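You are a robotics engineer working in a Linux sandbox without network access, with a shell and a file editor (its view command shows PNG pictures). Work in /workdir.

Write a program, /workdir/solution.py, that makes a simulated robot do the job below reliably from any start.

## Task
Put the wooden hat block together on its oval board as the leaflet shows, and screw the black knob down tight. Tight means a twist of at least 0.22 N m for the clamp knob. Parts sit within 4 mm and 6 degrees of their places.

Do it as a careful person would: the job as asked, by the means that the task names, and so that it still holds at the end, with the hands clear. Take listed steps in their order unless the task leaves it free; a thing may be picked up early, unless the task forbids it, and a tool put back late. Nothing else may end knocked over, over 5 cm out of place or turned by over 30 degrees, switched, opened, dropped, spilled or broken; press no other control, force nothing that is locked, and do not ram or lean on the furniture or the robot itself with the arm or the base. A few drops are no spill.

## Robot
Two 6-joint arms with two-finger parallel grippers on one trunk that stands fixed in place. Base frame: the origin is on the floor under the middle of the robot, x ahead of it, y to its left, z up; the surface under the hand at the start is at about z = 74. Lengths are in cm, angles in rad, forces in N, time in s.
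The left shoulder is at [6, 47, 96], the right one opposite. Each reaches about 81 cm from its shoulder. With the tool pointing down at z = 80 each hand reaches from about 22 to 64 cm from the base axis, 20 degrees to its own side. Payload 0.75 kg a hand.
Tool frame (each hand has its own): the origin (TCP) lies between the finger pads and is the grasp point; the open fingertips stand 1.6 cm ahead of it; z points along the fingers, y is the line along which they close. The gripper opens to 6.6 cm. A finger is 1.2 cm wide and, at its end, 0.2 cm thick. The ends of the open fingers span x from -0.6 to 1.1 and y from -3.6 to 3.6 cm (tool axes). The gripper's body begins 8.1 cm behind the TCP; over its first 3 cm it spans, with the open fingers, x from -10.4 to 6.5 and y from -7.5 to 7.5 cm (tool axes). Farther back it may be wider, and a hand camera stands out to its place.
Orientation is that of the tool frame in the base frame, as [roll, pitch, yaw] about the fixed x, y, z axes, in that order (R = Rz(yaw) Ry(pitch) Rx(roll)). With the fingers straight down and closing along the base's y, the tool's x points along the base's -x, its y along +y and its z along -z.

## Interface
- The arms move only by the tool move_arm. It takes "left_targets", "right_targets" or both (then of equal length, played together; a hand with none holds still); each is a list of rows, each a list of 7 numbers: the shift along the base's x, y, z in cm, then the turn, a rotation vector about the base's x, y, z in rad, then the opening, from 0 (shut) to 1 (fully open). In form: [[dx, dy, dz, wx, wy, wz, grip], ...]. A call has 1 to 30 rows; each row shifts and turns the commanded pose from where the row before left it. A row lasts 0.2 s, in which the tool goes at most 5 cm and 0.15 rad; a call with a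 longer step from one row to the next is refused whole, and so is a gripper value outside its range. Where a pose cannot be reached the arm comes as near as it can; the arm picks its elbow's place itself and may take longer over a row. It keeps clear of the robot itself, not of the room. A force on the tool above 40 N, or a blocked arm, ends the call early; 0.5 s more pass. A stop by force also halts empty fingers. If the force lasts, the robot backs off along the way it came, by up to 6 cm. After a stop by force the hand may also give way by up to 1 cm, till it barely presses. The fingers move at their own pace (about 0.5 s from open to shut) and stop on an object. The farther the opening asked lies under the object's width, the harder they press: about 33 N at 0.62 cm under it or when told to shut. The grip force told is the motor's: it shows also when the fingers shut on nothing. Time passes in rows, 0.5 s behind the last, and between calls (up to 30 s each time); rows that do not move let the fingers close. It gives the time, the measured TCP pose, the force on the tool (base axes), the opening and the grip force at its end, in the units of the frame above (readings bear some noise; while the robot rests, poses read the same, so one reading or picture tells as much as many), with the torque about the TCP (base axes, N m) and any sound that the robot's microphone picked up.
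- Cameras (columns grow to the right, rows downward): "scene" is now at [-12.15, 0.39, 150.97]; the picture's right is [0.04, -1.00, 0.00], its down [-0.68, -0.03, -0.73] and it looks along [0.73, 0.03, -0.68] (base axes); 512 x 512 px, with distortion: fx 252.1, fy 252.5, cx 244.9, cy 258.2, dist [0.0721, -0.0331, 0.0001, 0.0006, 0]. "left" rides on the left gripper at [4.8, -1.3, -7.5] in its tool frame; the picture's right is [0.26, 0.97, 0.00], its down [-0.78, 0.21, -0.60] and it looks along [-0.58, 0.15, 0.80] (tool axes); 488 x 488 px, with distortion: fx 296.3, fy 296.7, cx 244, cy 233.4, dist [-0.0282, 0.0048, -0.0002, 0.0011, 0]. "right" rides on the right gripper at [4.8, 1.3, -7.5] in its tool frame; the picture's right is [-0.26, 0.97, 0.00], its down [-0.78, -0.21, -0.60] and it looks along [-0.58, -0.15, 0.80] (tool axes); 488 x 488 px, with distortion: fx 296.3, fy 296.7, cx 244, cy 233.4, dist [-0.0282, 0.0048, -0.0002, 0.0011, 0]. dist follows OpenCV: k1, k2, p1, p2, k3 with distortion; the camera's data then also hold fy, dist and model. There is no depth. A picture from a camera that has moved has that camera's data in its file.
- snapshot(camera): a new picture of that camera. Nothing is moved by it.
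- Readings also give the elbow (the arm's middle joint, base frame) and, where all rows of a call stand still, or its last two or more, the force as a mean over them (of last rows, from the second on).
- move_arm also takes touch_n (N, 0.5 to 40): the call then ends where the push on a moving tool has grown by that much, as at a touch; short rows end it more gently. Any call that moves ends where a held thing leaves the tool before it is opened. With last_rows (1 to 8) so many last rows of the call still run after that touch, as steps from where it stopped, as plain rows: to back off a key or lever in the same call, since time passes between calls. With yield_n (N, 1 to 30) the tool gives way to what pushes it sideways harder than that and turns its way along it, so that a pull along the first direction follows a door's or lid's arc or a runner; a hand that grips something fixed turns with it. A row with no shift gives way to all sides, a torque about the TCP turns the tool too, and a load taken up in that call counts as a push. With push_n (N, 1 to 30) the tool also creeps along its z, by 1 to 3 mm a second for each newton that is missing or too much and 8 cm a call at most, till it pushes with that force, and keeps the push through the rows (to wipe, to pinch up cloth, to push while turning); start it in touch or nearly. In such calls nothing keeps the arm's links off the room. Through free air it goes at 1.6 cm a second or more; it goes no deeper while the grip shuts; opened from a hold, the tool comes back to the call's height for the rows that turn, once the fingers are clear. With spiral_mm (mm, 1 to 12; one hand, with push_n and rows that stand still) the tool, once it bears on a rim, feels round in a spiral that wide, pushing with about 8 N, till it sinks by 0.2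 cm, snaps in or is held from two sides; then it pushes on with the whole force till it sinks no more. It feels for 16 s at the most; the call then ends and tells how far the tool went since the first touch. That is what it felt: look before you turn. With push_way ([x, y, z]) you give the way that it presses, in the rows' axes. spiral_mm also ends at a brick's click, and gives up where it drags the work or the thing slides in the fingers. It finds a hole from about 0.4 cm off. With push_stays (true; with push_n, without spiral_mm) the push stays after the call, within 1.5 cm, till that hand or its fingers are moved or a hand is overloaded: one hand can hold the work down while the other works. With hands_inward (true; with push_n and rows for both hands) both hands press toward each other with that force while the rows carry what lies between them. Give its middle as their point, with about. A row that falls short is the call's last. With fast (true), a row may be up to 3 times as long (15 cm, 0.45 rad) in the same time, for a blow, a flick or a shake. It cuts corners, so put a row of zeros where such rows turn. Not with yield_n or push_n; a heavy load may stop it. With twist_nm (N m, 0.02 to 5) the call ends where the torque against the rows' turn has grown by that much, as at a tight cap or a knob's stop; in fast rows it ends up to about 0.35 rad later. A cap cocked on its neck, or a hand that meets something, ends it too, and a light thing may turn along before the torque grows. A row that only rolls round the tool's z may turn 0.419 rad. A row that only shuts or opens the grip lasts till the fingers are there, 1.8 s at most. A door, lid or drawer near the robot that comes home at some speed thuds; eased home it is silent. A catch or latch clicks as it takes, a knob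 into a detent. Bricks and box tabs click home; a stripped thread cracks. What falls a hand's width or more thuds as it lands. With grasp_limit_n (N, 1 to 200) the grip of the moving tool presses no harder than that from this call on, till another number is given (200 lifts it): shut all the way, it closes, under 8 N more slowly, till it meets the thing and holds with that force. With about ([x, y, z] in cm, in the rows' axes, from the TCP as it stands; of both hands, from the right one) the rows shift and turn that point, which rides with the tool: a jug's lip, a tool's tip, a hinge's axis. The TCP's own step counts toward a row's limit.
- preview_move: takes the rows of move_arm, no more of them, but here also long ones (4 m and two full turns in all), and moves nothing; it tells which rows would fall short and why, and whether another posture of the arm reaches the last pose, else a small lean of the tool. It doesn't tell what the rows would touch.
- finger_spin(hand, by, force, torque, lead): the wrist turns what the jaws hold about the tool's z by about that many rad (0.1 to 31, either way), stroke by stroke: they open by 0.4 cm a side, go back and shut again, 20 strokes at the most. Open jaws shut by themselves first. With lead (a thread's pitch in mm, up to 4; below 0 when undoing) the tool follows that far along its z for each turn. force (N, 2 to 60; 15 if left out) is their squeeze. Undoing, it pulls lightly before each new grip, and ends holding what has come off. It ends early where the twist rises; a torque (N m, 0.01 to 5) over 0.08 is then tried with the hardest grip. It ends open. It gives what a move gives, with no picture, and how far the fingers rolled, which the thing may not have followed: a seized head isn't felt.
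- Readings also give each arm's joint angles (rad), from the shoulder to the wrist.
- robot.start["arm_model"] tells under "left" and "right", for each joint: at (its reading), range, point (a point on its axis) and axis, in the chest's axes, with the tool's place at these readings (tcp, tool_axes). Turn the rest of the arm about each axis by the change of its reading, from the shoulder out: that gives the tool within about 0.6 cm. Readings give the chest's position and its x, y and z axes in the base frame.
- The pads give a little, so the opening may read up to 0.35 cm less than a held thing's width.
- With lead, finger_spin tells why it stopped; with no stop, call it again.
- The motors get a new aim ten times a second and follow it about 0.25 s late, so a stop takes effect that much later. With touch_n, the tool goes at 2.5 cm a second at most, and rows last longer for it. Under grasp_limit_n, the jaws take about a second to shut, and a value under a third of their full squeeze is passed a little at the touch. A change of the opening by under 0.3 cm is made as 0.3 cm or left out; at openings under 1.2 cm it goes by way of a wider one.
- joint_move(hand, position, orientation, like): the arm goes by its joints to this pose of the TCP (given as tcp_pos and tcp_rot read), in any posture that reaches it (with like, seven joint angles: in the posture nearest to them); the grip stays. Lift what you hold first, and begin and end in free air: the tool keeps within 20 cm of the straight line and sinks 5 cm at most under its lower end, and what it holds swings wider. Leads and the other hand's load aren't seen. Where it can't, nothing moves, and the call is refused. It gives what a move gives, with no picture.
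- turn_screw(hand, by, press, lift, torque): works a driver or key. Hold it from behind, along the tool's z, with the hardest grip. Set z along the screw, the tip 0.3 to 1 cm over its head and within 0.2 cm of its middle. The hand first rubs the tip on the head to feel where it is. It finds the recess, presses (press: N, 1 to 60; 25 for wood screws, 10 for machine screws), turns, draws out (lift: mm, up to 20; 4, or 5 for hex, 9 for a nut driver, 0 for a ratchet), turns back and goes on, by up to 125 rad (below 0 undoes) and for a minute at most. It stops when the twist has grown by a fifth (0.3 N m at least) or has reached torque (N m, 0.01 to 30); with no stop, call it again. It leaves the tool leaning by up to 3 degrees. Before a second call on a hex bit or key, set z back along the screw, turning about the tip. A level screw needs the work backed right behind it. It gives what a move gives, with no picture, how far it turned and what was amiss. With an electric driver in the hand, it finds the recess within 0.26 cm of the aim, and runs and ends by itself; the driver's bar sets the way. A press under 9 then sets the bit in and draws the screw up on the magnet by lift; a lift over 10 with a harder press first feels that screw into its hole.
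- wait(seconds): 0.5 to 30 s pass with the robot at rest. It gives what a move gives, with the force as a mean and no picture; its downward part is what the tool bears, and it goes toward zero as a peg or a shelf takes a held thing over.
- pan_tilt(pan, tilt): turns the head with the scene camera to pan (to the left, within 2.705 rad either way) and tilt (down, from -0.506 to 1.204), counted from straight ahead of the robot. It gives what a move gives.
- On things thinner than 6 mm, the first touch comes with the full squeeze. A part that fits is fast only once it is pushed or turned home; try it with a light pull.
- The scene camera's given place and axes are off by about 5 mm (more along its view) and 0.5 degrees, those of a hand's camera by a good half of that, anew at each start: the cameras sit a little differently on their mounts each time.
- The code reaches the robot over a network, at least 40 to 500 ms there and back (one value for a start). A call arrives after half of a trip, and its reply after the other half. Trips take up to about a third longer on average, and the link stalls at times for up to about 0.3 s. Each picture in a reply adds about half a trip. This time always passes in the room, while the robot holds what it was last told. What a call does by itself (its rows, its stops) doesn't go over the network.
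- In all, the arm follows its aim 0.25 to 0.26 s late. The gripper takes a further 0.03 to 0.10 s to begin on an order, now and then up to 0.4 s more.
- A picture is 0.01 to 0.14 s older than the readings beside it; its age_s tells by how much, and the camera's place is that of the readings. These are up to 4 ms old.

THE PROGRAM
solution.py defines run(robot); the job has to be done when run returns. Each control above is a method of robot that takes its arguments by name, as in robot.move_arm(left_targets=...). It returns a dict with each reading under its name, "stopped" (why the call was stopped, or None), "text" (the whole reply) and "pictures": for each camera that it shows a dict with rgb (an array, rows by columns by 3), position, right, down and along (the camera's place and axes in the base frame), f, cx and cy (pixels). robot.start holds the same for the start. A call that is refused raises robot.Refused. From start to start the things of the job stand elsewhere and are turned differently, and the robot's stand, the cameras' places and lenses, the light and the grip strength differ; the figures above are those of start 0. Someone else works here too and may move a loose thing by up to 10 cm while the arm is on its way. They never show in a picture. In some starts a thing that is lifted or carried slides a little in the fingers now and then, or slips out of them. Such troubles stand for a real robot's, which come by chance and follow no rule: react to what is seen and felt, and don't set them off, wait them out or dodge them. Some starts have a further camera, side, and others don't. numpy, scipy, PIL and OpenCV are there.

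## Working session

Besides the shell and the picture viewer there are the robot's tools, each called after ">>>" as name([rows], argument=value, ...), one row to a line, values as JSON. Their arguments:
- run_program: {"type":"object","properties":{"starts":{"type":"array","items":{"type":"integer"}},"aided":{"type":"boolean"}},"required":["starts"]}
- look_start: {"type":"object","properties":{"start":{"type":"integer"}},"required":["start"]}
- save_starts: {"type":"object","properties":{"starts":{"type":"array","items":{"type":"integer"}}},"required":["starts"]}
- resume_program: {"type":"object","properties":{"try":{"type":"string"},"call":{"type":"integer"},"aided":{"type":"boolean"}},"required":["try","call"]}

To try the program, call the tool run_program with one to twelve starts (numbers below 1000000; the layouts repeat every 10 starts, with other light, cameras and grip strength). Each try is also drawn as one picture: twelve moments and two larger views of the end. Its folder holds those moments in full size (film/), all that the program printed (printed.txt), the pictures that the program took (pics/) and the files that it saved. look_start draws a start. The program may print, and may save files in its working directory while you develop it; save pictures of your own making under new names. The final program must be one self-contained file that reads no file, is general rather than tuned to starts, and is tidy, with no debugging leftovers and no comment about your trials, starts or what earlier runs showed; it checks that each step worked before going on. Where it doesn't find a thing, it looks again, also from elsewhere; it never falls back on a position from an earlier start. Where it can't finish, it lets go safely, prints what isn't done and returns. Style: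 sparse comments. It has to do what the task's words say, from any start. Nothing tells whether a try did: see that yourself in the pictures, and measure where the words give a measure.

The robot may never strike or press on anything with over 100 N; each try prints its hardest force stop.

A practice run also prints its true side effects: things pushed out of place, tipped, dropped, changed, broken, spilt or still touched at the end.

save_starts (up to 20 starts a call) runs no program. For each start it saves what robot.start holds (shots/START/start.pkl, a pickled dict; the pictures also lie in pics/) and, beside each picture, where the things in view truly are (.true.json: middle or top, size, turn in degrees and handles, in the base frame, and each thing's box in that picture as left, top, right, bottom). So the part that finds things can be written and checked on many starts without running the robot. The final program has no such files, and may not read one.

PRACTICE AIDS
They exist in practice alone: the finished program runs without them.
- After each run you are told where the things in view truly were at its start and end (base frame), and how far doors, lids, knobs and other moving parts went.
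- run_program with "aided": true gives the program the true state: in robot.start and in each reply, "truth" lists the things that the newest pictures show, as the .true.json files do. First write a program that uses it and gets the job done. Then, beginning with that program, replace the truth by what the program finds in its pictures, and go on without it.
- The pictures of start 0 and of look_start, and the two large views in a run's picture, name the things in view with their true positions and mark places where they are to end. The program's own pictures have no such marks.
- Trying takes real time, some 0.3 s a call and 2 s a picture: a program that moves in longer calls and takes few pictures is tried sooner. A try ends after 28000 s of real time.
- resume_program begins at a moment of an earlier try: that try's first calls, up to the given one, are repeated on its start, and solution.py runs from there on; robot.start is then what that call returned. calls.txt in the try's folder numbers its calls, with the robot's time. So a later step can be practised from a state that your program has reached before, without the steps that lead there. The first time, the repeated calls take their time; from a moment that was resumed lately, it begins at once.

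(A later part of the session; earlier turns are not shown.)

```bash
cd /workdir; ls; ls dev dev/src runs | head -80; wc -l dev/src/*.py; cat dev/src/1_base.py
```

```text
dev
pics
runs
shots
solution.py
start0
dev:
ba.py
build.py
cal_f.py
cal_p.py
cal_p2.py
cal_p3.py
core.py
dtools.py
err.pkl
err.py
err2.py
err2lib.py
explore_lib.py
fric.py
g.json
g3.json
kin0.py
poses2.pkl
shapes.py
sheet.py
src
tools.py
vis.py

dev/src:
1_base.py
2_vision.py
3_motion.py
4_job.py
dbg.py

runs:
002_start1
003_start4
004_start0
005_start4
006_start8
007_start8
009_start0
  320 dev/src/1_base.py
  363 dev/src/2_vision.py
  270 dev/src/3_motion.py
  439 dev/src/4_job.py
   75 dev/src/dbg.py
 1467 total
"""Puts the wooden hat block together on its oval board and screws the clamp knob tight.

Lengths are in cm, angles in rad, and poses are 4 x 4 matrices in the base frame.
"""
import copy

import cv2
import numpy as np
from scipy.spatial import ConvexHull
from scipy.spatial.transform import Rotation

TABLE = 74.0
UP = np.array([0.0, 0.0, 1.0])
HANDS = ("left", "right")


class Trouble(Exception):
    """A step did not work; the job looks again and takes it up afresh."""


# ---------------------------------------------------------------- geometry

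def rot(w):
    return cv2.Rodrigues(np.asarray(w, float))[0]


def about(axis, angle):
    """Rotations about the base's x (0), y (1) or z (2), for one angle or many."""
    angle = np.asarray(angle, float)
    R = np.zeros(angle.shape + (3, 3))
    i, j = (axis + 1) % 3, (axis + 2) % 3
    R[..., axis, axis] = 1
    R[..., i, i] = R[..., j, j] = np.cos(angle)
    R[..., j, i], R[..., i, j] = np.sin(angle), -np.sin(angle)
    return R


def frame(R=np.eye(3), p=(0, 0, 0)):
    R, p = np.asarray(R, float), np.asarray(p, float)
    T = np.zeros(np.broadcast_shapes(R.shape[:-2], p.shape[:-1]) + (4, 4))
    T[..., :3, :3], T[..., :3, 3], T[..., 3, 3] = R, p, 1
    return T


def shifted(T, d):
    return frame(T[..., :3, :3], T[..., :3, 3] + d)


def inv(T):
    return frame(T[:3, :3].T, -T[:3, :3].T @ T[:3, 3])


def apply(T, P):
    if T.ndim == 2:
        return np.asarray(P) @ T[:3, :3].T + T[:3, 3]
    return P @ T[:, :3, :3].swapaxes(1, 2) + T[:, None, :3, 3]


def nudge(T, d):
    return frame(rot(d[3:]) @ T[..., :3, :3], T[..., :3, 3] + d[:3])


def gap(A, B):
    return np.r_[A[:3, 3] - B[:3, 3], Rotation.from_matrix(A[:3, :3] @ B[:3, :3].T).as_rotvec()]


def norm(v):
    return np.linalg.norm(v, axis=-1)


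def unit(v):
    return v / (norm(v)[..., None] + 1e-12)


def ramp(v, zero, one):
    return np.clip((v - zero) / (one - zero), 0, 1)


def level(xy, z):
    return np.c_[np.asarray(xy, float), np.full(len(xy), z)]


def oval(a, b, t):
    return np.c_[a * np.cos(t), b * np.sin(t)]


def circle(r, at=(0, 0), n=16):
    return oval(r, r, np.arange(n) * 2 * np.pi / n) + at


def rectangle(x, y):
    return np.array([(x, y), (-x, y), (-x, -y), (x, -y)])


def grid(lo, hi, step):
    axes = [np.linspace(a, b, int(np.ceil((b - a) / step)) + 1) for a, b in zip(lo, hi)]
    return np.stack(np.meshgrid(*axes), -1).reshape(-1, len(lo))


def disc(at, radius, step):
    xy = grid((-radius, -radius), (radius, radius), step)
    return xy[norm(xy) <= radius] + at[:2]


# ---------------------------------------------------------------- the things of the job

PLAIN, HOLE, STEEL = range(3)


class Shape:
    """Edges to match against pictures, and convex solids that hide and obstruct."""

    def __init__(self):
        self.edges, self.solids, self.outlines = [], [], {}

    def add_edges(self, A, B, n1, n2, tag):
        crease = (np.sum(n1 * n2, 1) < 0.85) | (tag == HOLE)
        self.edges.append(np.c_[A, B, n1, n2, crease, np.full(len(A), tag)])

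    def solid(self, V):
        hull = ConvexHull(V)
        planes = hull.equations[np.unique(hull.equations.round(4), axis=0, return_index=True)[1]]
        mid = (V.min(0) + V.max(0)) / 2
        self.solids.append((planes, V[hull.vertices], mid, norm(V - mid).max()))
        return hull

    def convex(self, *rings, tag=PLAIN):
        V = np.vstack(rings)
        hull = self.solid(V)
        face, corner = np.nonzero(hull.neighbors > np.arange(len(hull.neighbors))[:, None])
        A, B = (V[hull.simplices[face, (corner + k) % 3]] for k in (1, 2))
        n1, n2 = hull.equations[face, :3], hull.equations[hull.neighbors[face, corner], :3]
        keep = np.sum(n1 * n2, 1) < 1 - 1e-7
        self.add_edges(A[keep], B[keep], n1[keep], n2[keep], tag)
        return self

    def prism(self, xy, height):
        after = np.roll(xy, -1, 0)
        side = unit(np.cross(level(after - xy, 0), UP))
        up = np.tile(UP, (len(xy), 1))
        self.add_edges(level(xy, 0), level(after, 0), side, -up, PLAIN)
        self.add_edges(level(xy, height), level(after, height), side, up, PLAIN)
        self.add_edges(level(xy, 0), level(xy, height), side, np.roll(side, 1, 0), PLAIN)
        return self

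    def hole(self, at, radius, z):
        A, up = level(circle(radius, at, 24), z), np.tile(UP, (24, 1))
        self.add_edges(A, np.roll(A, -1, 0), up, up, HOLE)
        return self

    def done(self):
        E = np.vstack(self.edges)
        cuts = np.ceil(norm(E[:, 3:6] - E[:, :3]) + 1e-6).astype(int)
        step = (np.arange(cuts.sum()) - np.repeat(np.cumsum(cuts) - cuts, cuts))[:, None]
        E = np.repeat(E, cuts, 0)
        piece = (E[:, 3:6] - E[:, :3]) / np.repeat(cuts, cuts)[:, None]
        self.A, self.B = E[:, :3] + piece * step, E[:, :3] + piece * (step + 1)
        self.n1, self.n2, self.crease, self.tag = E[:, 6:9], E[:, 9:12], E[:, 12] > 0, E[:, 13].astype(int)
        cells = np.floor(self.A / 0.9)
        self.skin = self.A[np.unique(cells, axis=0, return_index=True)[1]]
        self.height = self.A[:, 2].max()
        self.core = UP * self.A[self.tag == PLAIN, 2].max() / 2
        return self


BOARD_TOP, PIN_TOP, ROD_TOP = 1.6, 3.2, 13.5
LONG_PIN, SHORT_PIN = (5.93, 8.721), (10.684, 4.024)
BRIMS = {"long": dict(outer=(14.07, 12.645), inner=(9.411, 7.962), spans=(0.88, 0.875), middle=-np.pi / 2,
                      origin=(0, -8.8), holes=((5.92, -0.043), (-5.92, -0.043))),
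         "short": dict(outer=(14.052, 12.539), inner=(9.31, 7.861), spans=(0.677, 0.673), middle=0.0,
                       origin=(10.65, 0), holes=((0.031, 4.024), (0.031, -4.024)))}


def board_shape():
    xy = oval(15.2, 13.7, np.arange(96) * np.pi / 48)
    shape = Shape().prism(xy, BOARD_TOP)
    shape.solid(np.r_[level(xy[::2], 0), level(xy[::2], BOARD_TOP)])
    for at in np.r_[rectangle(*LONG_PIN), rectangle(*SHORT_PIN)]:
        shape.convex(level(circle(0.375, at), BOARD_TOP), level(circle(0.375, at), PIN_TOP - 0.22),
                     level(circle(0.26, at), PIN_TOP), tag=STEEL)
    return shape.convex(level(circle(0.385), BOARD_TOP), level(circle(0.375), ROD_TOP - 0.08),
                        level(circle(0.29), ROD_TOP), tag=STEEL)


def brim_shape(outer, inner, spans, middle, origin, holes):
    out, within = (oval(*axes, middle + np.linspace(-s, s, 33)) - origin for axes, s in zip((outer, inner), spans))
    shape = Shape().prism(np.r_[out, within[::-1]], 2.2)
    for i in range(0, 32, 4):
        xy = np.r_[out[i:i + 5:2], within[i:i + 5:4]]
        shape.solid(np.r_[level(xy, 0), level(xy, 2.2)])
    for at in holes:
        shape.hole(at, 0.453, 2.2)
    return shape


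def side_shape():
    rings = []
    for z, inset in [(0, 0)] + [(6.594 + 2.606 * np.sin(u), 2.345 * (1 - np.cos(u)))
                                for u in np.linspace(0, np.pi / 2, 8)]:
        a, b = np.array([9.143, 7.589]) - inset - 0.0142 * z
        t = np.arcsin(2.366 / b)
        rings.append(level(oval(a, b, np.linspace(t - np.pi, -t, 25)) + (0, 5.05), z))
    return Shape().convex(*rings)


def end_shape():
    rings = [level([(-2.684, 2.396), (-2.684, -2.396)], z) for z in (0, 8.4)]
    for z, inset in [(0, 0)] + [(6.488 + 2.712 * np.sin(u), 2.096 * (1 - np.cos(u)))
                                for u in np.linspace(0, 0.7825, 4)]:
        a, b = np.array([9.21, 7.691]) - inset - 0.0243 * z
        t = np.arcsin(2.396 / b)
        rings.append(level(oval(a, b, np.linspace(-t, t, 7)) - (6.5, 0), z))
    return Shape().convex(*rings)


def centre_shape():
    return Shape().convex(level(rectangle(3.39, 2.0), 0), level(rectangle(3.79, 2.4), 1.4),
                          level(rectangle(3.8, 2.4), 8.4)).hole((0, 0), 0.477, 8.4)


def bar_shape():
    xy = oval(1, 1, (np.arange(40) + 0.5) * np.pi / 20)
    xy = np.sign(xy) * np.sqrt(np.abs(xy))
    rings = [level(xy * (6.63 - inset, 2.358 - inset), z) for z, inset in ((0, 0.05), (1.33, 0), (1.81, 0.13))]
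    return Shape().convex(*rings, level(xy * (3.0, 1.06), 2.0)).hole((0, 0), 0.478, 2.0)


def knob_shape():
    shape = Shape().convex(level(circle(1.81, n=24), 0.76), level(circle(1.81, n=24), 1.87),
                           level(circle(1.69, n=24), 2.0)).hole((0, 0), 0.426, 2.0)
    return shape.convex(level(circle(0.8), 0), level(circle(0.8), 0.76), tag=STEEL)


def leaflet_shape():
    return Shape().convex(level(rectangle(21, 9.65), 0), level(rectangle(21, 0.1) + (0, 4.5), 26.5))


def hat_shape():
    shape = Shape().convex(level(circle(14), 0), level(circle(14), 2))
    return shape.convex(level(circle(9.5), 2), level(circle(8.5), 9), level(circle(6), 11.5))


def finger_ring(sign, z, x0, x1, thickness):
    return [(x, sign * y, z) for x in (x0, x1) for y in ((1.6 - z) * 0.097, thickness)]


FINGER = ((1.6, -0.12, 0.88, 0.16), (-3.5, -1.94, 1.9, 2.38), (-4.6, -2.4, 3.0, 2.8), (-5.8, -2.7, 3.2, 3.0),
          (-8.1, -2.2, 2.4, 3.0))
PINCH = np.array([0.38, 0.0, 1.5])


def finger_shape(sign):
    shape = Shape().convex(*(finger_ring(sign, *ring) for ring in FINGER[:2]))
    shape.solid(np.vstack([finger_ring(sign, *ring) for ring in FINGER[1:]]))
    return shape


SHAPES = {kind: shape.done() for kind, shape in dict(
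    board=board_shape(), long=brim_shape(**BRIMS["long"]), short=brim_shape(**BRIMS["short"]), side=side_shape(),
    end=end_shape(), centre=centre_shape(), bar=bar_shape(), knob=knob_shape(), leaflet=leaflet_shape(),
    hat=hat_shape(), finger=finger_shape(1), thumb=finger_shape(-1)).items()}

# The leaflet's order, with each kind's place on the board; a pair's second place is half a turn on.
SEATS = dict(long=(0, -8.678, BOARD_TOP), short=(10.653, 0, BOARD_TOP), side=(0, -5.15, BOARD_TOP),
             end=(6.53, 0, BOARD_TOP), centre=(0, 0, BOARD_TOP), bar=(0, 0, 10.0), knob=(0, 0, 12.0))
PAIRS = ("long", "short", "side", "end")
PARTS = [f"{kind} {i}" for kind in SEATS for i in range(1, 3 if kind in PAIRS else 2)]
TITLES = dict(long="long brim piece", short="short brim piece", side="crown side piece", end="crown end piece",
              centre="centre block", bar="crease bar", knob="clamp knob")


def kind_of(name):
    return name.split()[0]


def seats_of(kind):
    return [frame(about(2, turn)) @ frame(p=SEATS[kind]) for turn in (0, np.pi)]


# ---------------------------------------------------------------- the arm's kinematics

SHOULDERS = {"left": np.array([6.0, 47.0, 96.0]), "right": np.array([6.0, -47.0, 96.0])}
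UPPER_ARM, FOREARM, WRIST = np.array([5.955, 0.0, 30.0]), 30.0, 19.975
CRANK = np.arctan2(UPPER_ARM[0], UPPER_ARM[2])
DOWN = about(1, np.pi)


def forward(hand, q):
    """The tool's pose at these joint angles, and its motion per joint."""
    point, R, axes, points = SHOULDERS[hand], np.eye(3), [], []
    links = (UP * 0, UPPER_ARM, UP * FOREARM, UP * 0, UP * 0, UP * WRIST)
    for angle, axis, link in zip(q, (2, 1, 1, 2, 1, 2), links):
        axes.append(R[:, axis])
        points.append(point)
        R = R @ about(axis, angle)
        point = point + R @ link
    return frame(R, point), np.c_[np.cross(axes, point - np.array(points)), axes].T


def backward(hand, T):
    """Joint angles for one tool pose or many; out of reach the elbow comes out straight."""
    w = T[..., :3, 3] - T[..., :3, 2] * WRIST - SHOULDERS[hand]
    upper = norm(UPPER_ARM)
    bend = np.arccos(np.clip((np.sum(w * w, -1) - upper ** 2 - FOREARM ** 2) / (2 * upper * FOREARM), -1, 1))
    pan = np.arctan2(w[..., 1], w[..., 0])
    pitch = np.arctan2(norm(w[..., :2]), w[..., 2]) - np.arctan2(FOREARM * np.sin(bend), upper + FOREARM * np.cos(bend))
    M = (about(2, pan) @ about(1, pitch + bend)).swapaxes(-1, -2) @ T[..., :3, :3]
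    return np.stack([pan, pitch - CRANK, bend + CRANK, np.arctan2(M[..., 1, 2], M[..., 0, 2]),
                     np.arccos(np.clip(M[..., 2, 2], -1, 1)), np.arctan2(M[..., 2, 1], -M[..., 2, 0])], -1)


def strain(q, spare=1.0):
    """How awkward a posture is; infinite near a joint's end, a straight elbow or a straight wrist."""
    _, pitch, elbow, twist, wrist, roll = np.moveaxis(q, -1, 0)
    bend = elbow - CRANK
    fit = ((bend > 0.16 + 0.18 * spare) & (bend < 2.65) & (pitch < 1.2 - 0.07 * spare) & (pitch > -1.3)
           & (np.abs(twist) < 2.2 - 0.4 * spare) & (wrist > 0.2 + 0.15 * spare) & (wrist < 2.17 - 0.1 * spare)
           & (np.abs(roll) < 3.03 - 0.15 * spare))
    cost = ramp(bend, 0.7, 0.3) ** 2 + ramp(wrist, 0.7, 0.3) ** 2 + 0.3 * ramp(np.abs(roll), 2.3, 2.9)
    return np.where(fit, cost + 0.2 * twist ** 2, np.inf)
```

```bash
cd /workdir; cat dev/src/2_vision.py
```

```text
# ---------------------------------------------------------------- what is believed about the room

RESTING = np.array([1, 1, 0.004, 0.0005, 0.0005, 0.15])
SLACK = np.array([0.06] * 3 + [0.003] * 3)


class Belief:
    """Kalman filter over the arms' offsets, the cameras' mounts and every thing's pose on its carrier."""

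    def __init__(self):
        self.slot, self.local, self.carrier, self.joints, self.offsets = {}, {}, {}, {}, {}
        self.P = np.zeros((0, 0))

    def reset(self, name, sigma):
        if name not in self.slot:
            self.slot[name] = len(self.P) + np.arange(len(sigma))
            self.P = np.pad(self.P, (0, len(sigma)))
        i = self.slot[name]
        self.P[i] = self.P[:, i] = 0
        self.P[i, i] = np.square(sigma)

    def add_arm(self, hand, q):
        """Offsets of the six joints and of the shoulder, and a slack that changes with each move."""
        self.joints[hand], self.offsets[hand] = q, np.zeros(15)
        self.reset(hand, np.r_[0.02, 0.015, 0.015, 0.05, 0.045, 0.05, 1.2, 1.2, 1.2, SLACK])
        self.measure(self.track(hand)[1][:3], np.zeros(3), [0.5] * 3)

    def moved(self, hand, q, loaded):
        keep = np.exp(-norm(q - self.joints[hand]) / 0.4)
        self.joints[hand] = q
        i = self.slot[hand][9:]
        self.offsets[hand][9:] *= keep
        self.P[i] *= keep
        self.P[:, i] *= keep
        self.P[i, i] += (1 - keep ** 2) * (SLACK * (2 if loaded else 1)) ** 2

    def put(self, name, pose, sigma, carrier=None):
        self.local[name], self.carrier[name] = inv(self.pose(carrier)) @ pose, carrier
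        self.reset(name, sigma)

    def loosen(self, name, sigma):
        self.P[self.slot[name], self.slot[name]] += np.square(sigma)

    def forget(self, name):
        self.local.pop(name, None)
        self.carrier.pop(name, None)

    def track(self, name):
        """A pose in the base frame, and its motion per element of the state."""
        J = np.zeros((6, len(self.P)))
        if name is None:
            return np.eye(4), J
        i = self.slot[name]
        if name in HANDS:
            offsets = self.offsets[name]
            T, by_joint = forward(name, self.joints[name] + offsets[:6])
            J[:, i] = np.c_[by_joint, np.eye(6)[:, :3], np.eye(6)]
            return shifted(nudge(T, offsets[9:]), offsets[6:9]), J
        base, J = self.track(self.carrier[name])
        T = base @ self.local[name]
        J[:3] += np.cross(J[3:].T, T[:3, 3] - base[:3, 3]).T
        J[:3, i[:3]] = J[3:, i[3:]] = base[:3, :3]
        return T, J

    def pose(self, name):
        return self.track(name)[0]

    def solve(self, hand, T):
        """The joint readings at which the tool truly has this pose."""
        offsets = self.offsets[hand]
        return backward(hand, nudge(shifted(T, -offsets[6:9]), -offsets[9:])) - offsets[:6]

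    def shift(self, x):
        for hand, offsets in self.offsets.items():
            offsets += x[self.slot[hand]]
        for name, T in self.local.items():
            self.local[name] = nudge(T, x[self.slot[name]])

    def measure(self, J, miss, sigma):
        gain = np.linalg.solve(J @ self.P @ J.T + np.diag(np.square(sigma)), J @ self.P).T
        self.shift(gain @ miss)
        self.P = self.P - gain @ J @ self.P

    def sighted(self, name, camera, pose):
        """Takes a rough sighting from a camera into account."""
        (T, J), (C, by_camera) = self.track(name), self.track(camera)
        J = J - by_camera
        J[:3] -= np.cross(by_camera[3:].T, T[:3, 3] - C[:3, 3]).T
        self.measure(J, gap(pose, T), [0.5, 0.5, 0.7, 0.1, 0.1, 0.1])


# ---------------------------------------------------------------- pictures

class Shot:
    """A picture with its lens, balanced in colour by the green of the table."""

    def __init__(self, picture, camera, gains):
        self.camera = camera + " camera"
        self.f = np.array([picture["f"], picture.get("fy", picture["f"])])
        self.middle = np.array([picture["cx"], picture["cy"]])
        self.dist = np.asarray(picture.get("dist", np.zeros(5)), float)
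        u, _, vt = np.linalg.svd(np.c_[picture["right"], picture["down"], picture["along"]])
        self.given = frame(u @ vt, picture["position"])
        image = cv2.GaussianBlur(np.asarray(picture["rgb"], np.float32), (0, 0), 0.6)
        self.size = np.array(image.shape[1::-1])
        r, g, b = np.log(image + 8).transpose(2, 0, 1)
        table = (g - r > 0.18) & (g - b > 0.06) & (g - b < 0.35) & (g > 4.2)
        if camera not in gains and table.sum() > 8000:
            gains[camera] = np.array([89, 125, 104]) / np.median(image[table], axis=0)
        self.image = image * np.float32(gains.get(camera, 1))

    def pixels(self, P):
        z = np.maximum(P[..., 2], 0.05)
        x, y = np.clip(P[..., 0] / z, -1.6, 1.6), np.clip(P[..., 1] / z, -1.6, 1.6)
        k1, k2, p1, p2, k3 = self.dist
        r = np.minimum(x * x + y * y, 2.4)
        g = 1 + r * (k1 + r * (k2 + r * k3))
        u = x * g + 2 * p1 * x * y + p2 * (r + 2 * x * x)
        v = y * g + 2 * p2 * x * y + p1 * (r + 2 * y * y)
        return np.stack([u, v], -1) * self.f + self.middle

    def inside(self, uv, margin):
        return np.all((uv > margin) & (uv < self.size - 1 - margin), axis=-1)

    def silhouette(self, shape, T):
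        mask = np.zeros(self.image.shape[:2], np.uint8)
        for _, V, _, _ in shape.solids:
            V = apply(T, V)
            if V[:, 2].max() > 1:
                cv2.fillConvexPoly(mask, cv2.convexHull(self.pixels(V).round().astype(np.int32)), 1)
        return mask


def sample(image, uv, outside=None):
    flat = np.float32(uv).reshape(-1, uv.shape[-2], 2)
    border = dict(borderMode=cv2.BORDER_REPLICATE) if outside is None else dict(borderValue=(outside,) * 4)
    return cv2.remap(image, flat, None, cv2.INTER_LINEAR, **border).reshape(uv.shape[:-1] + image.shape[2:])


def likeness(colours, kind):
    """How well colours suit a kind of thing, from 0 to 1."""
    r, g, b = np.moveaxis(np.log(colours + 8), -1, 0)
    green = g - (r + b) / 2
    if kind == "table":
        return ramp(g - r, 0.05, 0.15) * ramp(g - b, 0.0, 0.06)
    if kind == "hat":
        return ramp(b - r, 0.2, 0.4)
    if kind == "leaflet":
        return ramp(r, 4.7, 5.0) * ramp(green, 0.14, 0.08) * ramp(r - b, 0.35, 0.2)
    if kind == "knob":
        return ramp(green, 0.2, 0.13) * ramp(np.abs(r - b), 0.28, 0.18) * ramp(g, 4.95, 4.65)
    if kind == "bar":
        return ramp(r - g, -0.14, -0.04) * ramp(r - b, -0.04, 0.05) * ramp(g, 4.95, 4.6)
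    return ramp(r - b, 0.1, 0.22) * ramp(r - g, -0.15, -0.07)


def hidden(eye, P, shape, grow):
    """Which points a shape hides from an eye, all given in the shape's frame."""
    rays = P - eye
    out = np.zeros(len(P), bool)
    for planes, _, mid, radius in shape.solids:
        t = np.clip(rays @ (mid - eye) / np.sum(rays * rays, 1), 0, 1)
        near = np.nonzero(~out & (norm(eye + rays * t[:, None] - mid) < radius + grow + 0.1))[0]
        if len(near):
            rate = rays[near] @ planes[:, :3].T
            t = (grow - planes[:, :3] @ eye - planes[:, 3]) / np.where(np.abs(rate) < 1e-9, 1e-9, rate)
            out[near] = np.where(rate <= -1e-9, t, 0).max(1).clip(0) < np.where(rate > -1e-9, t, 1).min(1).clip(max=1)
    return out


def outline(shape, eye, spacing):
    """Points along a shape's visible edges: place, direction, way outward, whether on the rim, and tag."""
    view = eye - shape.A
    front1, front2 = np.sum(view * shape.n1, 1) > 0, np.sum(view * shape.n2, 1) > 0
    k = np.nonzero((front1 != front2) | (shape.crease & front1))[0]
    A, B = shape.A[k], shape.B[k]
    length = norm(np.cross(unit(A - eye), unit(B - eye))) * np.where(shape.tag[k] == PLAIN, 1, 1.5)
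    total = np.r_[0, np.cumsum(length)]
    at = np.arange(spacing / 2, total[-1], spacing)
    i = np.searchsorted(total, at) - 1
    P, tangent, k = A[i] + (B - A)[i] * ((at - total[i]) / length[i])[:, None], unit(B - A)[i], k[i]
    out = unit(np.cross(tangent, P - eye))
    out *= np.where(np.sum(out * (shape.n1[k] + shape.n2[k]), 1) < 0, -1, 1)[:, None]
    seen = ~hidden(eye, P, shape, -0.04)
    return P[seen], tangent[seen], out[seen], (front1 != front2)[k][seen], shape.tag[k][seen]


def contour(shot, shape, T, others):
    """The edges that a picture should show of a shape at the pose T in the camera's frame."""
    eye = inv(T)[:3, 3]
    P, tangent, out, rim, tag = outline(shape, eye, min(4.0 / shot.f[0], 0.6 / norm(eye)))
    P, tangent, out = apply(T, P), tangent @ T[:3, :3].T, out @ T[:3, :3].T
    uv = shot.pixels(P)
    keep = shot.inside(uv, 4) & (P[:, 2] > 1.5)
    for other, pose, grow in others:
        back = inv(pose)
        keep[keep] = ~hidden(back[:3, 3], apply(back, P[keep]), other, grow)
    P, uv, tangent, out = P[keep], uv[keep], tangent[keep], out[keep]
    motion = np.stack([shot.pixels(P + 1e-3 * e) - uv for e in np.eye(3)], -1) * 1e3
    normal = unit(np.einsum("nij,nj->ni", motion, tangent))[:, ::-1] * (1, -1)
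    normal *= np.where(np.einsum("ni,nij,nj->n", normal, motion, out) < 0, -1, 1)[:, None]
    return dict(P=P, uv=uv, normal=normal, slope=np.einsum("ni,nij->nj", normal, motion), rim=rim[keep], tag=tag[keep])


def edges_near(shot, c, kind, reach):
    """Per contour point the offsets of the likeliest picture edges along its normal, and their merit."""
    d = np.arange(-reach - 4, reach + 5, dtype=np.float32)
    line = c["uv"][:, None] + d[None, :, None] * c["normal"][:, None]
    along = c["normal"][:, ::-1] * (1, -1) * np.where(c["tag"] == PLAIN, 1.2, 0.6)[:, None]
    profile = sum(sample(shot.image, line + s * along[:, None]) for s in range(-2, 3)) / 5
    step = profile[:, 2:] - profile[:, :-2]
    base = cv2.blur(profile, (7, 1))[:, 1:-1] + 6
    light = np.sum(step * unit(base), 2)
    power = np.sqrt(light ** 2 + 9 * np.maximum(np.sum(step * step, 2) - light ** 2, 0))
    mid, before, after = power[:, 3:-3], power[:, 2:-4], power[:, 4:-2]
    sharp = np.maximum(mid - 0.7 * np.minimum(power[:, :-6], power[:, 6:]), 0) / (norm(base[:, 3:-3]) + 60)
    merit = ((mid > before) & (mid >= after)) * sharp ** 2 / (sharp ** 2 + 0.06 ** 2)
    if kind not in ("knob", "leaflet"):
        inner = np.log(profile[:, 2:-6] + 8)
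        merit *= np.where(c["tag"][:, None] == PLAIN, 0.05 + 0.95 * ramp(inner[..., 0] - inner[..., 1], -0.2, -0.08), 1)
    offsets = d[4:-4] + np.clip(0.5 * (before - after) / np.minimum(before - 2 * mid + after, -1e-6), -0.5, 0.5)
    best = np.argsort(-merit, axis=1)[:, :5]
    return np.take_along_axis(offsets, best, 1), np.take_along_axis(merit, best, 1)


def match(offsets, merit, at, sigma):
    """Soft choice among the edges near the expected offset: aim and trust per point."""
    w = merit * np.exp(-0.5 * ((offsets - at[:, None]) / sigma[:, None]) ** 2)
    return (w * w * offsets).sum(1) / ((w * w).sum(1) + 1e-12), w.sum(1) / (w.sum(1) + 0.25)


def bodies(belief):
    return [name for name in belief.local if kind_of(name) in SHAPES]


def fit(belief, shot, names, widest=10.0):
    """Fits the things' edges to a picture. Gives the new belief and, per thing, (share of edges found, count)."""
    belief = copy.deepcopy(belief)
    n = len(belief.P)
    P = np.pad(belief.P, (0, 6 * len(names)))
    P[n:, n:] = np.diag(np.tile([0.012] * 3 + [0.001] * 3, len(names)) ** 2)
    prior, total = np.linalg.inv(P), np.zeros(len(P))
    for scales in ((1, 0.7, 0.5, 0.35), (0.3, 0.2, 0.12), (0.06, 0, 0)):
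        C, by_camera = belief.track(shot.camera)
        poses = {name: inv(C) @ belief.pose(name) for name in bodies(belief)}
        rows, found, owners, contours = [], [], [], {}
        for i, name in enumerate(names):
            own = slice(n + 6 * i, n + 6 * i + 6)
            T, by_body = belief.track(name)
            others = [(SHAPES[kind_of(other)], pose, 0.12 if other in names else 0.25)
                      for other, pose in poses.items() if other != name and kind_of(other) != "board"]
            if name != "board" and "board" in poses:
                others.append((SHAPES["board"], poses["board"], -0.03))
            c = contour(shot, SHAPES[kind_of(name)], inv(C) @ nudge(T, total[own]), others)
            if kind_of(name) in ("finger", "thumb"):
                c = {key: v[c["rim"] & (apply(inv(poses[name]), c["P"])[:, 2] > -3.3)] for key, v in c.items()}
            if len(c["uv"]) < 6:
                continue
            S, W = c["slope"] @ C[:3, :3].T, apply(C, c["P"])
            J = np.zeros((len(S), len(P)))
            J[:, own] = np.c_[S, np.cross(W - T[:3, 3], S)]
            J[:, :n] = J[:, own] @ by_body - np.c_[S, np.cross(W - C[:3, 3], S)] @ by_camera
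            spread = np.minimum(np.sqrt(np.sum(J @ P * J, 1)), widest)
            found.append(np.c_[(*edges_near(shot, c, kind_of(name), int(5 + 2.5 * scales[0] * spread.max())), spread)])
            rows.append(J)
            owners += [name] * len(J)
            contours[name] = c
        if not rows:
            return belief, {}
        J, found, x = np.vstack(rows), np.vstack(found), np.zeros(len(P))
        for scale in scales:
            sigma = np.hypot(1.0, scale * found[:, 10])
            aim, trust = match(found[:, :5], found[:, 5:10], J @ x, sigma)
            weighted = J.T * (0.4 * trust / sigma ** 2)
            information = weighted @ J + prior
            x = np.linalg.solve(information, weighted @ aim - prior @ total)
        belief.shift(x)
        total += x
    belief.P = np.linalg.inv(information)[:n, :n]
    belief.P = (belief.P + belief.P.T) / 2
    trust = match(found[:, :5], found[:, 5:10], J @ x, np.full(len(J), 0.8))[1]
    shares = {}
    for name, c in contours.items():
        c["trust"] = trust[np.array(owners) == name]
        weight = np.where(c["tag"] == STEEL, 0.3, np.where(c["rim"] | (c["tag"] == HOLE), 1, 0.4))
        shares[name] = (np.average(ramp(c["trust"], 0.2, 0.6), weights=weight), weight.sum())
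    shot.contours = contours
    return belief, shares


def probes(shape, eye):
    """Points just inside, just outside and well inside a shape's rim, for an eye near this one."""
    key = (*np.round(unit(eye - shape.core) / 0.14), np.round(np.log(norm(eye - shape.core)) / 0.3))
    if key not in shape.outlines:
        P, _, out, rim, tag = outline(shape, eye, 0.25 / norm(eye))
        k = np.nonzero(rim & (tag == PLAIN))[0]
        k = k[np.linspace(0, len(k) - 1, 48).astype(int)]
        shape.outlines[key] = np.stack([P[k] + d * out[k] for d in (-0.55, 0.55, -1.3)])
    return shape.outlines[key]


def colour_map(belief, shot, kind, skip, distance):
    """Likeness to a kind with the log colours; negative where other known things stand in the way."""
    image = cv2.GaussianBlur(shot.image, (0, 0), max(0.4, 0.12 * shot.f[0] / distance))
    like = cv2.GaussianBlur(likeness(image, kind), (0, 0), max(0.4, 0.25 * shot.f[0] / distance))
    back = inv(belief.pose(shot.camera))
    for name in bodies(belief):
        if name != skip and name not in ("board", "leaflet", "hat"):
            like[shot.silhouette(SHAPES[kind_of(name)], back @ belief.pose(name)) > 0] = -1
    return np.dstack([like, np.log(image + 8)]).astype(np.float32)


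def resemblance(colours, uv):
    """How well probes (..., 3, 48, 2) find a thing's colour inside its rim and another outside."""
    inner, outer, deep = np.moveaxis(sample(colours, uv, -1), -3, 0)
    contrast = np.maximum(1 - outer[..., 0], 0.7 * ramp(norm(inner[..., 1:] - outer[..., 1:]), 0.1, 0.5))
    score = inner[..., 0] * (0.25 + 0.75 * np.where(outer[..., 0] < 0, 0.7, contrast)) * (0.5 + 0.5 * deep[..., 0].clip(0))
    return np.where(inner[..., 0] < 0, 0.4, score).mean(-1)


TURNS = dict(board=(np.pi, 16), long=(2 * np.pi, 48), short=(2 * np.pi, 40), side=(2 * np.pi, 40), end=(2 * np.pi, 20),
             centre=(np.pi, 12), bar=(np.pi, 18), knob=(np.pi, 1), leaflet=(2 * np.pi, 90), hat=(np.pi, 1))


def search(belief, shot, name, spots, rests, count):
    """The likeliest poses of a thing over these spots, as (score, pose), best first."""
    kind = kind_of(name)
    shape, C = SHAPES[kind], belief.pose(shot.camera)
    back, distance = inv(C), norm(np.r_[spots.mean(0), TABLE] - C[:3, 3])
    colours = colour_map(belief, shot, kind, name, distance)
    scores, poses = [], []
    for rest in rests:
        span, steps = TURNS[kind] if rest[2, 2] > 0.9 else (2 * np.pi, 24)
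        turned = frame(about(2, np.arange(steps) * span / steps)) @ rest
        like = sample(colours, shot.pixels(apply(back, level(spots, apply(rest, shape.core)[2])))[:, None], -1)[:, 0, 0]
        likely = spots[(like > 0.4) | (kind == "leaflet") | ((like < 0) & (distance < 50))]
        tiles = np.unique(np.floor(likely / min(12, 0.2 * distance)), axis=0, return_inverse=True)[1]
        for tile in np.unique(tiles):
            here = likely[tiles.ravel() == tile]
            centred = shifted(turned, np.r_[here.mean(0), 0])
            P = np.array([apply(back @ T, probes(shape, apply(inv(T), C[:3, 3]))) for T in centred])
            uv = shot.pixels(P)
            motion = np.float32([shot.pixels(P + back[:3, k]) - shot.pixels(P - back[:3, k]) for k in (0, 1)]) / 2
            for part in np.array_split(here, len(here) // 100 + 1):
                score = resemblance(colours, np.float32(uv) + np.tensordot(np.float32(part - here.mean(0)), motion, 1))
                for i, k in zip(*np.nonzero(score > max(0.4, score.max() - 0.2))):
                    scores.append(score[i, k])
                    poses.append(shifted(turned[k], np.r_[part[i], 0]))
    scores, poses, best = np.array(scores), np.array(poses), []
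    while len(scores) and len(best) < count:
        best.append((scores.max(), poses[scores.argmax()]))
        apart = (norm(poses[:, :3, 3] - best[-1][1][:3, 3]) > 2.2) | (norm(poses[:, :3, 0] - best[-1][1][:3, 0]) > 0.6)
        scores, poses = scores[apart], poses[apart]
    return best


def looks_right(belief, shot, name):
    """The colour score of a thing at its believed pose."""
    shape, T = SHAPES[kind_of(name)], inv(belief.pose(shot.camera)) @ belief.pose(name)
    uv = shot.pixels(apply(T, probes(shape, inv(T)[:3, 3])))
    return resemblance(colour_map(belief, shot, kind_of(name), name, norm(T[:3, 3])), uv)
```

```bash
cd /workdir; cat dev/src/3_motion.py
```

```text
# ---------------------------------------------------------------- room to move

class Terrain:
    """Height map of what stands on the table, grown sideways by every margin up to 7 cm."""

    CELL, CORNER, SIZE = 0.25, np.array([-5.0, -100.0]), np.array([460, 800])

    def __init__(self, things):
        top = np.full(self.SIZE, TABLE, np.float32)
        for shape, T in things:
            for planes, V, _, _ in shape.solids:
                cells = self.cells(apply(T, V))
                (i0, j0), (i1, j1) = cells.min(0), cells.max(0) + 1
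                xy = np.stack(np.mgrid[i0:i1, j0:j1], -1) * self.CELL + self.CORNER
                n = planes[:, :3] @ T[:3, :3].T
                room = n @ T[:3, 3] - planes[:, 3] - xy @ n[:, :2].T
                z = (room[..., n[:, 2] > 0.2] / n[n[:, 2] > 0.2, 2]).min(-1)
                steep = (n[:, 2] > 1e-3) & (n[:, 2] <= 0.2)
                z = np.minimum(z, ((room[..., steep] + 0.05) / n[steep, 2]).min(-1, initial=np.inf))
                within = np.all(room - z[..., None] * n[:, 2] > -0.08, -1)
                top[i0:i1, j0:j1] = np.maximum(top[i0:i1, j0:j1], np.where(within, z, TABLE))
        for shoulder in SHOULDERS.values():
            cv2.circle(top, tuple(map(int, self.cells(shoulder)[::-1])), int(8 / self.CELL), 98.0, -1)
        grown = [top]
        for k in range(28):
            grown.append(cv2.dilate(grown[-1], cv2.getStructuringElement((cv2.MORPH_RECT, cv2.MORPH_CROSS)[k % 2], (3, 3))))
        self.grown = np.array(grown)

    def cells(self, P):
        return np.clip(np.round((P[..., :2] - self.CORNER) / self.CELL).astype(int), 0, self.SIZE - 1)

    def shortfall(self, P, margins, wider=0.0):
        """By how much each set of points has to rise to keep its margins."""
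        cells = self.cells(P)
        k = np.minimum(np.round((margins + wider) / self.CELL).astype(int), len(self.grown) - 1)
        return (self.grown[k, cells[..., 0], cells[..., 1]] + margins - P[..., 2]).max(-1)


def hand_points(opening):
    """Points of the fingers and the hand in the tool frame, each with the margin that it has to keep."""
    rings, points = np.array(FINGER)[::-1], []
    for z in np.r_[1.6:-4:-0.7, -4.6:-8.2:-1.1]:
        x0, x1, thickness = (np.interp(z, rings[:, 0], rings[:, k]) for k in (1, 2, 3))
        inner = (1.6 - z) * 0.097
        xy = grid((x0, inner), (x1, thickness), 0.9)
        xy = xy[np.isin(xy[:, 0], (x0, x1)) | np.isin(xy[:, 1], (inner, thickness))] + (0, opening / 2)
        points += [level(level(xy * (1, s), z), 0.15 + 0.06 * (1.6 - z)) for s in (1, -1)]
    for lo, hi in (((-2.7, -7.5, -11), (3.2, 7.5, -8.1)), ((-10.4, -2.5, -14), (-4, 2.5, -8.1)),
                   ((3.5, -3, -11), (6.5, 3, -7.2))):
        points.append(level(grid(lo, hi, 2.2), 1.25))
    points.append(level([(0, 0, -14), (0, 0, -17), (0, 0, -20), (0, 0, -22)], 4.5))
    points = np.vstack(points)
    return points[:, :3], points[:, 3]


def headroom(terrain, hand, T, opening, wider=0.0):
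    """By how much the hand and forearm at these poses have to rise to be clear."""
    points, margins = hand_points(opening)
    pan, pitch, elbow = backward(hand, T)[:, :3].T
    forearm = (about(2, pan) @ about(1, pitch + elbow))[:, None, :, 2]
    wrist = apply(T, -UP[None] * WRIST)
    P = np.concatenate([apply(T, points), wrist - forearm * np.array([5, 10, 15, 20])[:, None]], 1)
    return terrain.shortfall(P, np.r_[margins, [4.0] * 4], wider)


def sweeps(start, goal):
    """Ways from one tool pose to another that keep a load level: either way round, straight or bowed."""
    change, line = goal[:3, :3] @ start[:3, :3].T, goal[:3, 3] - start[:3, 3]
    yaw = np.arctan2(change[1, 0] - change[0, 1], change[0, 0] + change[1, 1])
    tilt = Rotation.from_matrix(about(2, -yaw) @ change).as_rotvec()
    for turn in (yaw, yaw - np.copysign(2 * np.pi, yaw)):
        for bow in (0, 7, -7, 14, -14, 24, -24):
            t = np.linspace(0, 1, int(max(norm(line) + 2 * abs(bow), 15 * (abs(turn) + norm(tilt))) / 1.5) + 3)[:, None]
            R = about(2, turn * t[:, 0]) @ Rotation.from_rotvec(t * tilt).as_matrix() @ start[:3, :3]
            yield frame(R, start[:3, 3] + t * line + bow * np.sin(np.pi * t) * unit(np.cross(line, UP)))


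def strides(T):
    """The length of each step along poses, with turns counted at 22 cm a rad."""
    turn = Rotation.from_matrix(T[1:, :3, :3] @ T[:-1, :3, :3].swapaxes(1, 2)).magnitude()
    return np.maximum(norm(np.diff(T[:, :3, 3], axis=0)), 22 * turn) + 1e-6


class Arm:
    """Drives one arm. Its aim is in joint readings; the command leads the aim by a learnt lag."""

    BACK_OFF = np.array([0.016, 0.055, 0.03, 0.028, 0.035, 0.03])

    def __init__(self, job, hand):
        self.job, self.hand, self.load = job, hand, None
        self.opening, self.lag = 6.6, np.zeros(6)
        self.command = frame(DOWN, np.add(job.robot.start[hand + "_tcp_pos"], 0.3 * UP))
        self.aim = backward(hand, self.command)

    @property
    def q(self):
        return self.job.belief.joints[self.hand]

    @property
    def width(self):
        return self.job.reply[self.hand + "_grip_width"]

    def pose(self, q=None):
        belief = copy.copy(self.job.belief)
        belief.joints = {self.hand: self.q if q is None else q}
        return belief.pose(self.hand)

    def solve(self, T):
        return self.job.belief.solve(self.hand, T)

    def resync(self):
        self.aim = self.q
        self.command = forward(self.hand, self.aim + self.lag)[0]

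    def play(self, path, **options):
        """Runs through joint readings, a row each. Gives the reason if the robot stopped early."""
        rows = []
        for q in path:
            goal = forward(self.hand, q + self.lag)[0]
            step = gap(goal, self.command)
            n = int(np.ceil(max(norm(step[:3]) / 4.8, norm(step[3:]) / 0.145, 1)))
            rows += [[*map(float, step / n), float(np.clip(self.opening / 6.6, 0, 1))]] * n
            self.command, self.aim = goal, q
        for i in range(0, len(rows), 30):
            try:
                reply = self.job.call("move_arm", **{self.hand + "_targets": rows[i:i + 30]}, **options)
                stop = reply["stopped"] or ("a row fell short" if "short by" in reply["text"] else None)
            except self.job.robot.Refused as refusal:
                stop = str(refusal)
            if stop:
                self.resync()
            if self.load and self.width < self.job.spans[self.load] - 1.0:
                raise Trouble(f"the {TITLES[kind_of(self.load)]} left the fingers")
            if stop:
                if not options:
                    raise Trouble(f"the {self.hand} arm stopped: {stop}")
                return stop

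    def paced(self, T, speed):
        """Joint readings along poses at so many cm a row, with an easy start and end."""
        q, along = self.solve(T), np.r_[0, np.cumsum(strides(T))]
        rows = int(np.ceil(along[-1] / speed)) + 1
        weights = np.minimum(np.minimum(np.arange(rows) + 1, rows - np.arange(rows)), 2)
        at = np.cumsum(weights) / weights.sum() * along[-1]
        return list(np.stack([np.interp(at, along, joint) for joint in q.T], 1))

    def line(self, start, goal):
        step = gap(goal, start)
        return np.array([nudge(start, step * t) for t in np.linspace(0, 1, 12)])

    def glide(self, goal, speed=1.0, **options):
        poses = self.line(self.pose(self.aim), goal)
        if not np.isfinite(strain(self.solve(poses[-1]), 0)):
            raise Trouble(f"the {self.hand} arm does not reach")
        return self.play(self.paced(poses, speed) + [self.solve(goal)], **options)

    def rise(self, height, speed=1.5):
        """Goes straight up by this much, or as far as the arm reaches."""
        poses = shifted(self.pose(self.aim), np.linspace(0, height, 9)[:, None] * UP)
        reached = np.cumprod(np.isfinite(strain(self.solve(poses), 0))).sum()
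        if reached > 1:
            self.glide(poses[reached - 1], speed)

    def travel(self, goal):
        """Goes to a pose by the lowest clear way."""
        job, start, best = self.job, self.pose(self.aim), (np.inf, None)
        terrain, end = job.terrain(self.load), self.solve(goal)
        by_joints = np.array([self.pose(q) for q in np.linspace(self.aim, end, 40)])
        for poses in [*sweeps(start, goal), by_joints]:
            need = headroom(terrain, self.hand, poses, max(self.width, self.opening), 1.25) + 1.3
            if self.load:
                skin = apply(poses @ job.belief.local[self.load], SHAPES[kind_of(self.load)].skin)
                need = np.maximum(need, terrain.shortfall(skin, np.zeros(skin.shape[1]), 1.75) + 2.0)
            along = np.r_[0, np.cumsum(strides(poses))]
            lift = (need - 1.2 * np.maximum(np.abs(along[:, None] - along) - 2, 0)).max(1).clip(0)
            poses = shifted(poses, lift[:, None] * UP)
            q = self.solve(poses)
            if np.isfinite(strain(q, 0)[1:]).all() and np.abs(np.diff(q, axis=0)).max() < 0.45:
                cost = strides(poses).sum() + lift[0] + lift[-1]
                if self.load:
                    carried = poses @ job.belief.local[self.load]
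                    risk = 0.15 * (carried[:, 2, 3] - TABLE) + 20 * (1 - carried[:, 2, 2]) + 3 * ~job.on_table(carried[:, :2, 3], 3)
                    cost += risk[1:] @ strides(poses)
                if cost < best[0]:
                    best = cost, poses
        if best[1] is None:
            raise Trouble(f"the {self.hand} arm has no clear way")
        poses, path = best[1], []
        if norm(poses[0, :3, 3] - start[:3, 3]) > 0.2:
            path += self.paced(self.line(start, poses[0]), 2.0)
        path += self.paced(poses, 2.6 if self.load else 3.0)
        if norm(poses[-1, :3, 3] - goal[:3, 3]) > 0.2:
            path += [path[-1]] + self.paced(self.line(poses[-1], goal), 1.8)
        self.play(path + [end])

    def settle(self, goal, tolerance, tries=4):
        """Comes to a pose from just above, so that every joint's friction acts as in the descent to follow."""
        q = self.solve(goal)
        if not np.isfinite(strain(q, 0)):
            raise Trouble(f"the {self.hand} arm does not reach")
        way = np.where(self.solve(shifted(goal, -UP)) - q > -0.002, 1, -1)
        away = q - way * self.BACK_OFF
        for _ in range(tries):
            self.play([*np.linspace(self.aim, away, 3)[1:], *np.linspace(away, q, 5), q])
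            miss = gap(goal, self.pose())
            if norm(miss[:2]) + 6 * abs(miss[5]) < tolerance and abs(miss[2]) < 0.2 and norm(miss[3:5]) < 0.02:
                break
            self.lag = np.clip(self.lag + 0.8 * (q - self.q), -0.08, 0.08)

    def grip(self, opening):
        self.opening = opening
        self.play([self.aim] * 3)


# ---------------------------------------------------------------- ways to hold the parts

def pinches(kind):
    """Where a part can be pinched: point, closing direction, width and cost, in its own frame."""
    across = (0, 1, 0)
    if kind in BRIMS:
        brim = BRIMS[kind]
        a, b = np.mean([brim["outer"], brim["inner"]], 0)
        return [((*(oval(a, b, brim["middle"] + t)[0] - brim["origin"]), 1.05),
                 unit(level(oval(b, a, brim["middle"] + t), 0)[0]), 4.7, 9 * t * t)
                for t in np.linspace(-0.5, 0.5, 11) * brim["spans"][0] / 0.88]
    if kind == "side":
        return [((x, 0.12 + 0.02 * x * x, 6.1), across, 5.15 - 0.045 * x * x, 0.3 * x * x) for x in (-2, -1, 0, 1, 2)]
    if kind == "end":
        return [((-0.3, 0, 7.2), across, 4.8, 0)]
    if kind == "centre":
        return [((x, 0, 7.2), across, 4.8, 0.3 * x * x) for x in (-1.5, 0, 1.5)]
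    if kind == "bar":
        return [((x, 0, 1.2), across, 4.7, 0.3 * x * x) for x in (-1.5, 0, 1.5)]
    return [((0, 0, 1.3), (np.cos(t), np.sin(t), 0), 3.6, 0) for t in np.arange(8) * np.pi / 8]


def grasps_of(kind):
    """Tool poses in a part's frame, leaning about the closing direction; their widths; their costs."""
    poses, widths, costs = [], [], []
    for point, axis, width, cost in pinches(kind):
        for y in np.multiply.outer((1, -1), axis):
            R = np.c_[np.cross(UP, y), y, -UP] @ about(1, np.radians(np.arange(-50, 51, 5)))
            T = frame(R, point - R @ PINCH)
            unseen = np.sum((SHAPES[kind].core - point)[:2] * R[:, :2, 0], 1).clip(0)
            poses += list(T)
            widths += [width] * len(T)
            costs += list(cost + 0.2 * unseen)
    return np.array(poses), np.array(widths), np.array(costs)


GRASPS = {kind: grasps_of(kind) for kind in SEATS}

# How far above its place a part comes free, and from how high it may be let go.
ENTRY = dict(long=1.6, short=2.2, side=2.2, end=9.2, centre=11.9, bar=3.5, knob=1.5)
LET_GO = dict(long=0, short=0, side=0, end=2.8, centre=2.8, bar=0.5, knob=0)


def rate(belief, terrain, hand, T, opening, lift, let_go=0.0):
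    """The cost of each tool pose and of the way up from it, and how high it has to stay to be clear."""
    cost = np.where((T[:, 2, 2] < -0.6) & (np.abs(T[:, 2, 1]) < 0.2), strain(belief.solve(hand, T)), np.inf)
    cost = np.maximum(cost, strain(belief.solve(hand, shifted(T, lift * UP)), 0.7))
    k, above = np.isfinite(cost), np.zeros(len(T))
    if k.any():
        need = np.array([headroom(terrain, hand, T[k], opening, wider) for wider in (0, 0.25, 0.75)])
        above[k] = need[0].clip(0)
        cost[k] += np.where(need[0] > let_go, np.inf, np.array([1.5, 0.7]) @ (need[1:] > above[k] + 0.1))
    lean = np.arccos(np.clip(-T[:, 2, 2], -1, 1))
    return cost + 2 * lean ** 2 + 0.8 * (-T[:, 2, 0]).clip(0) + 0.5 * above, above
```

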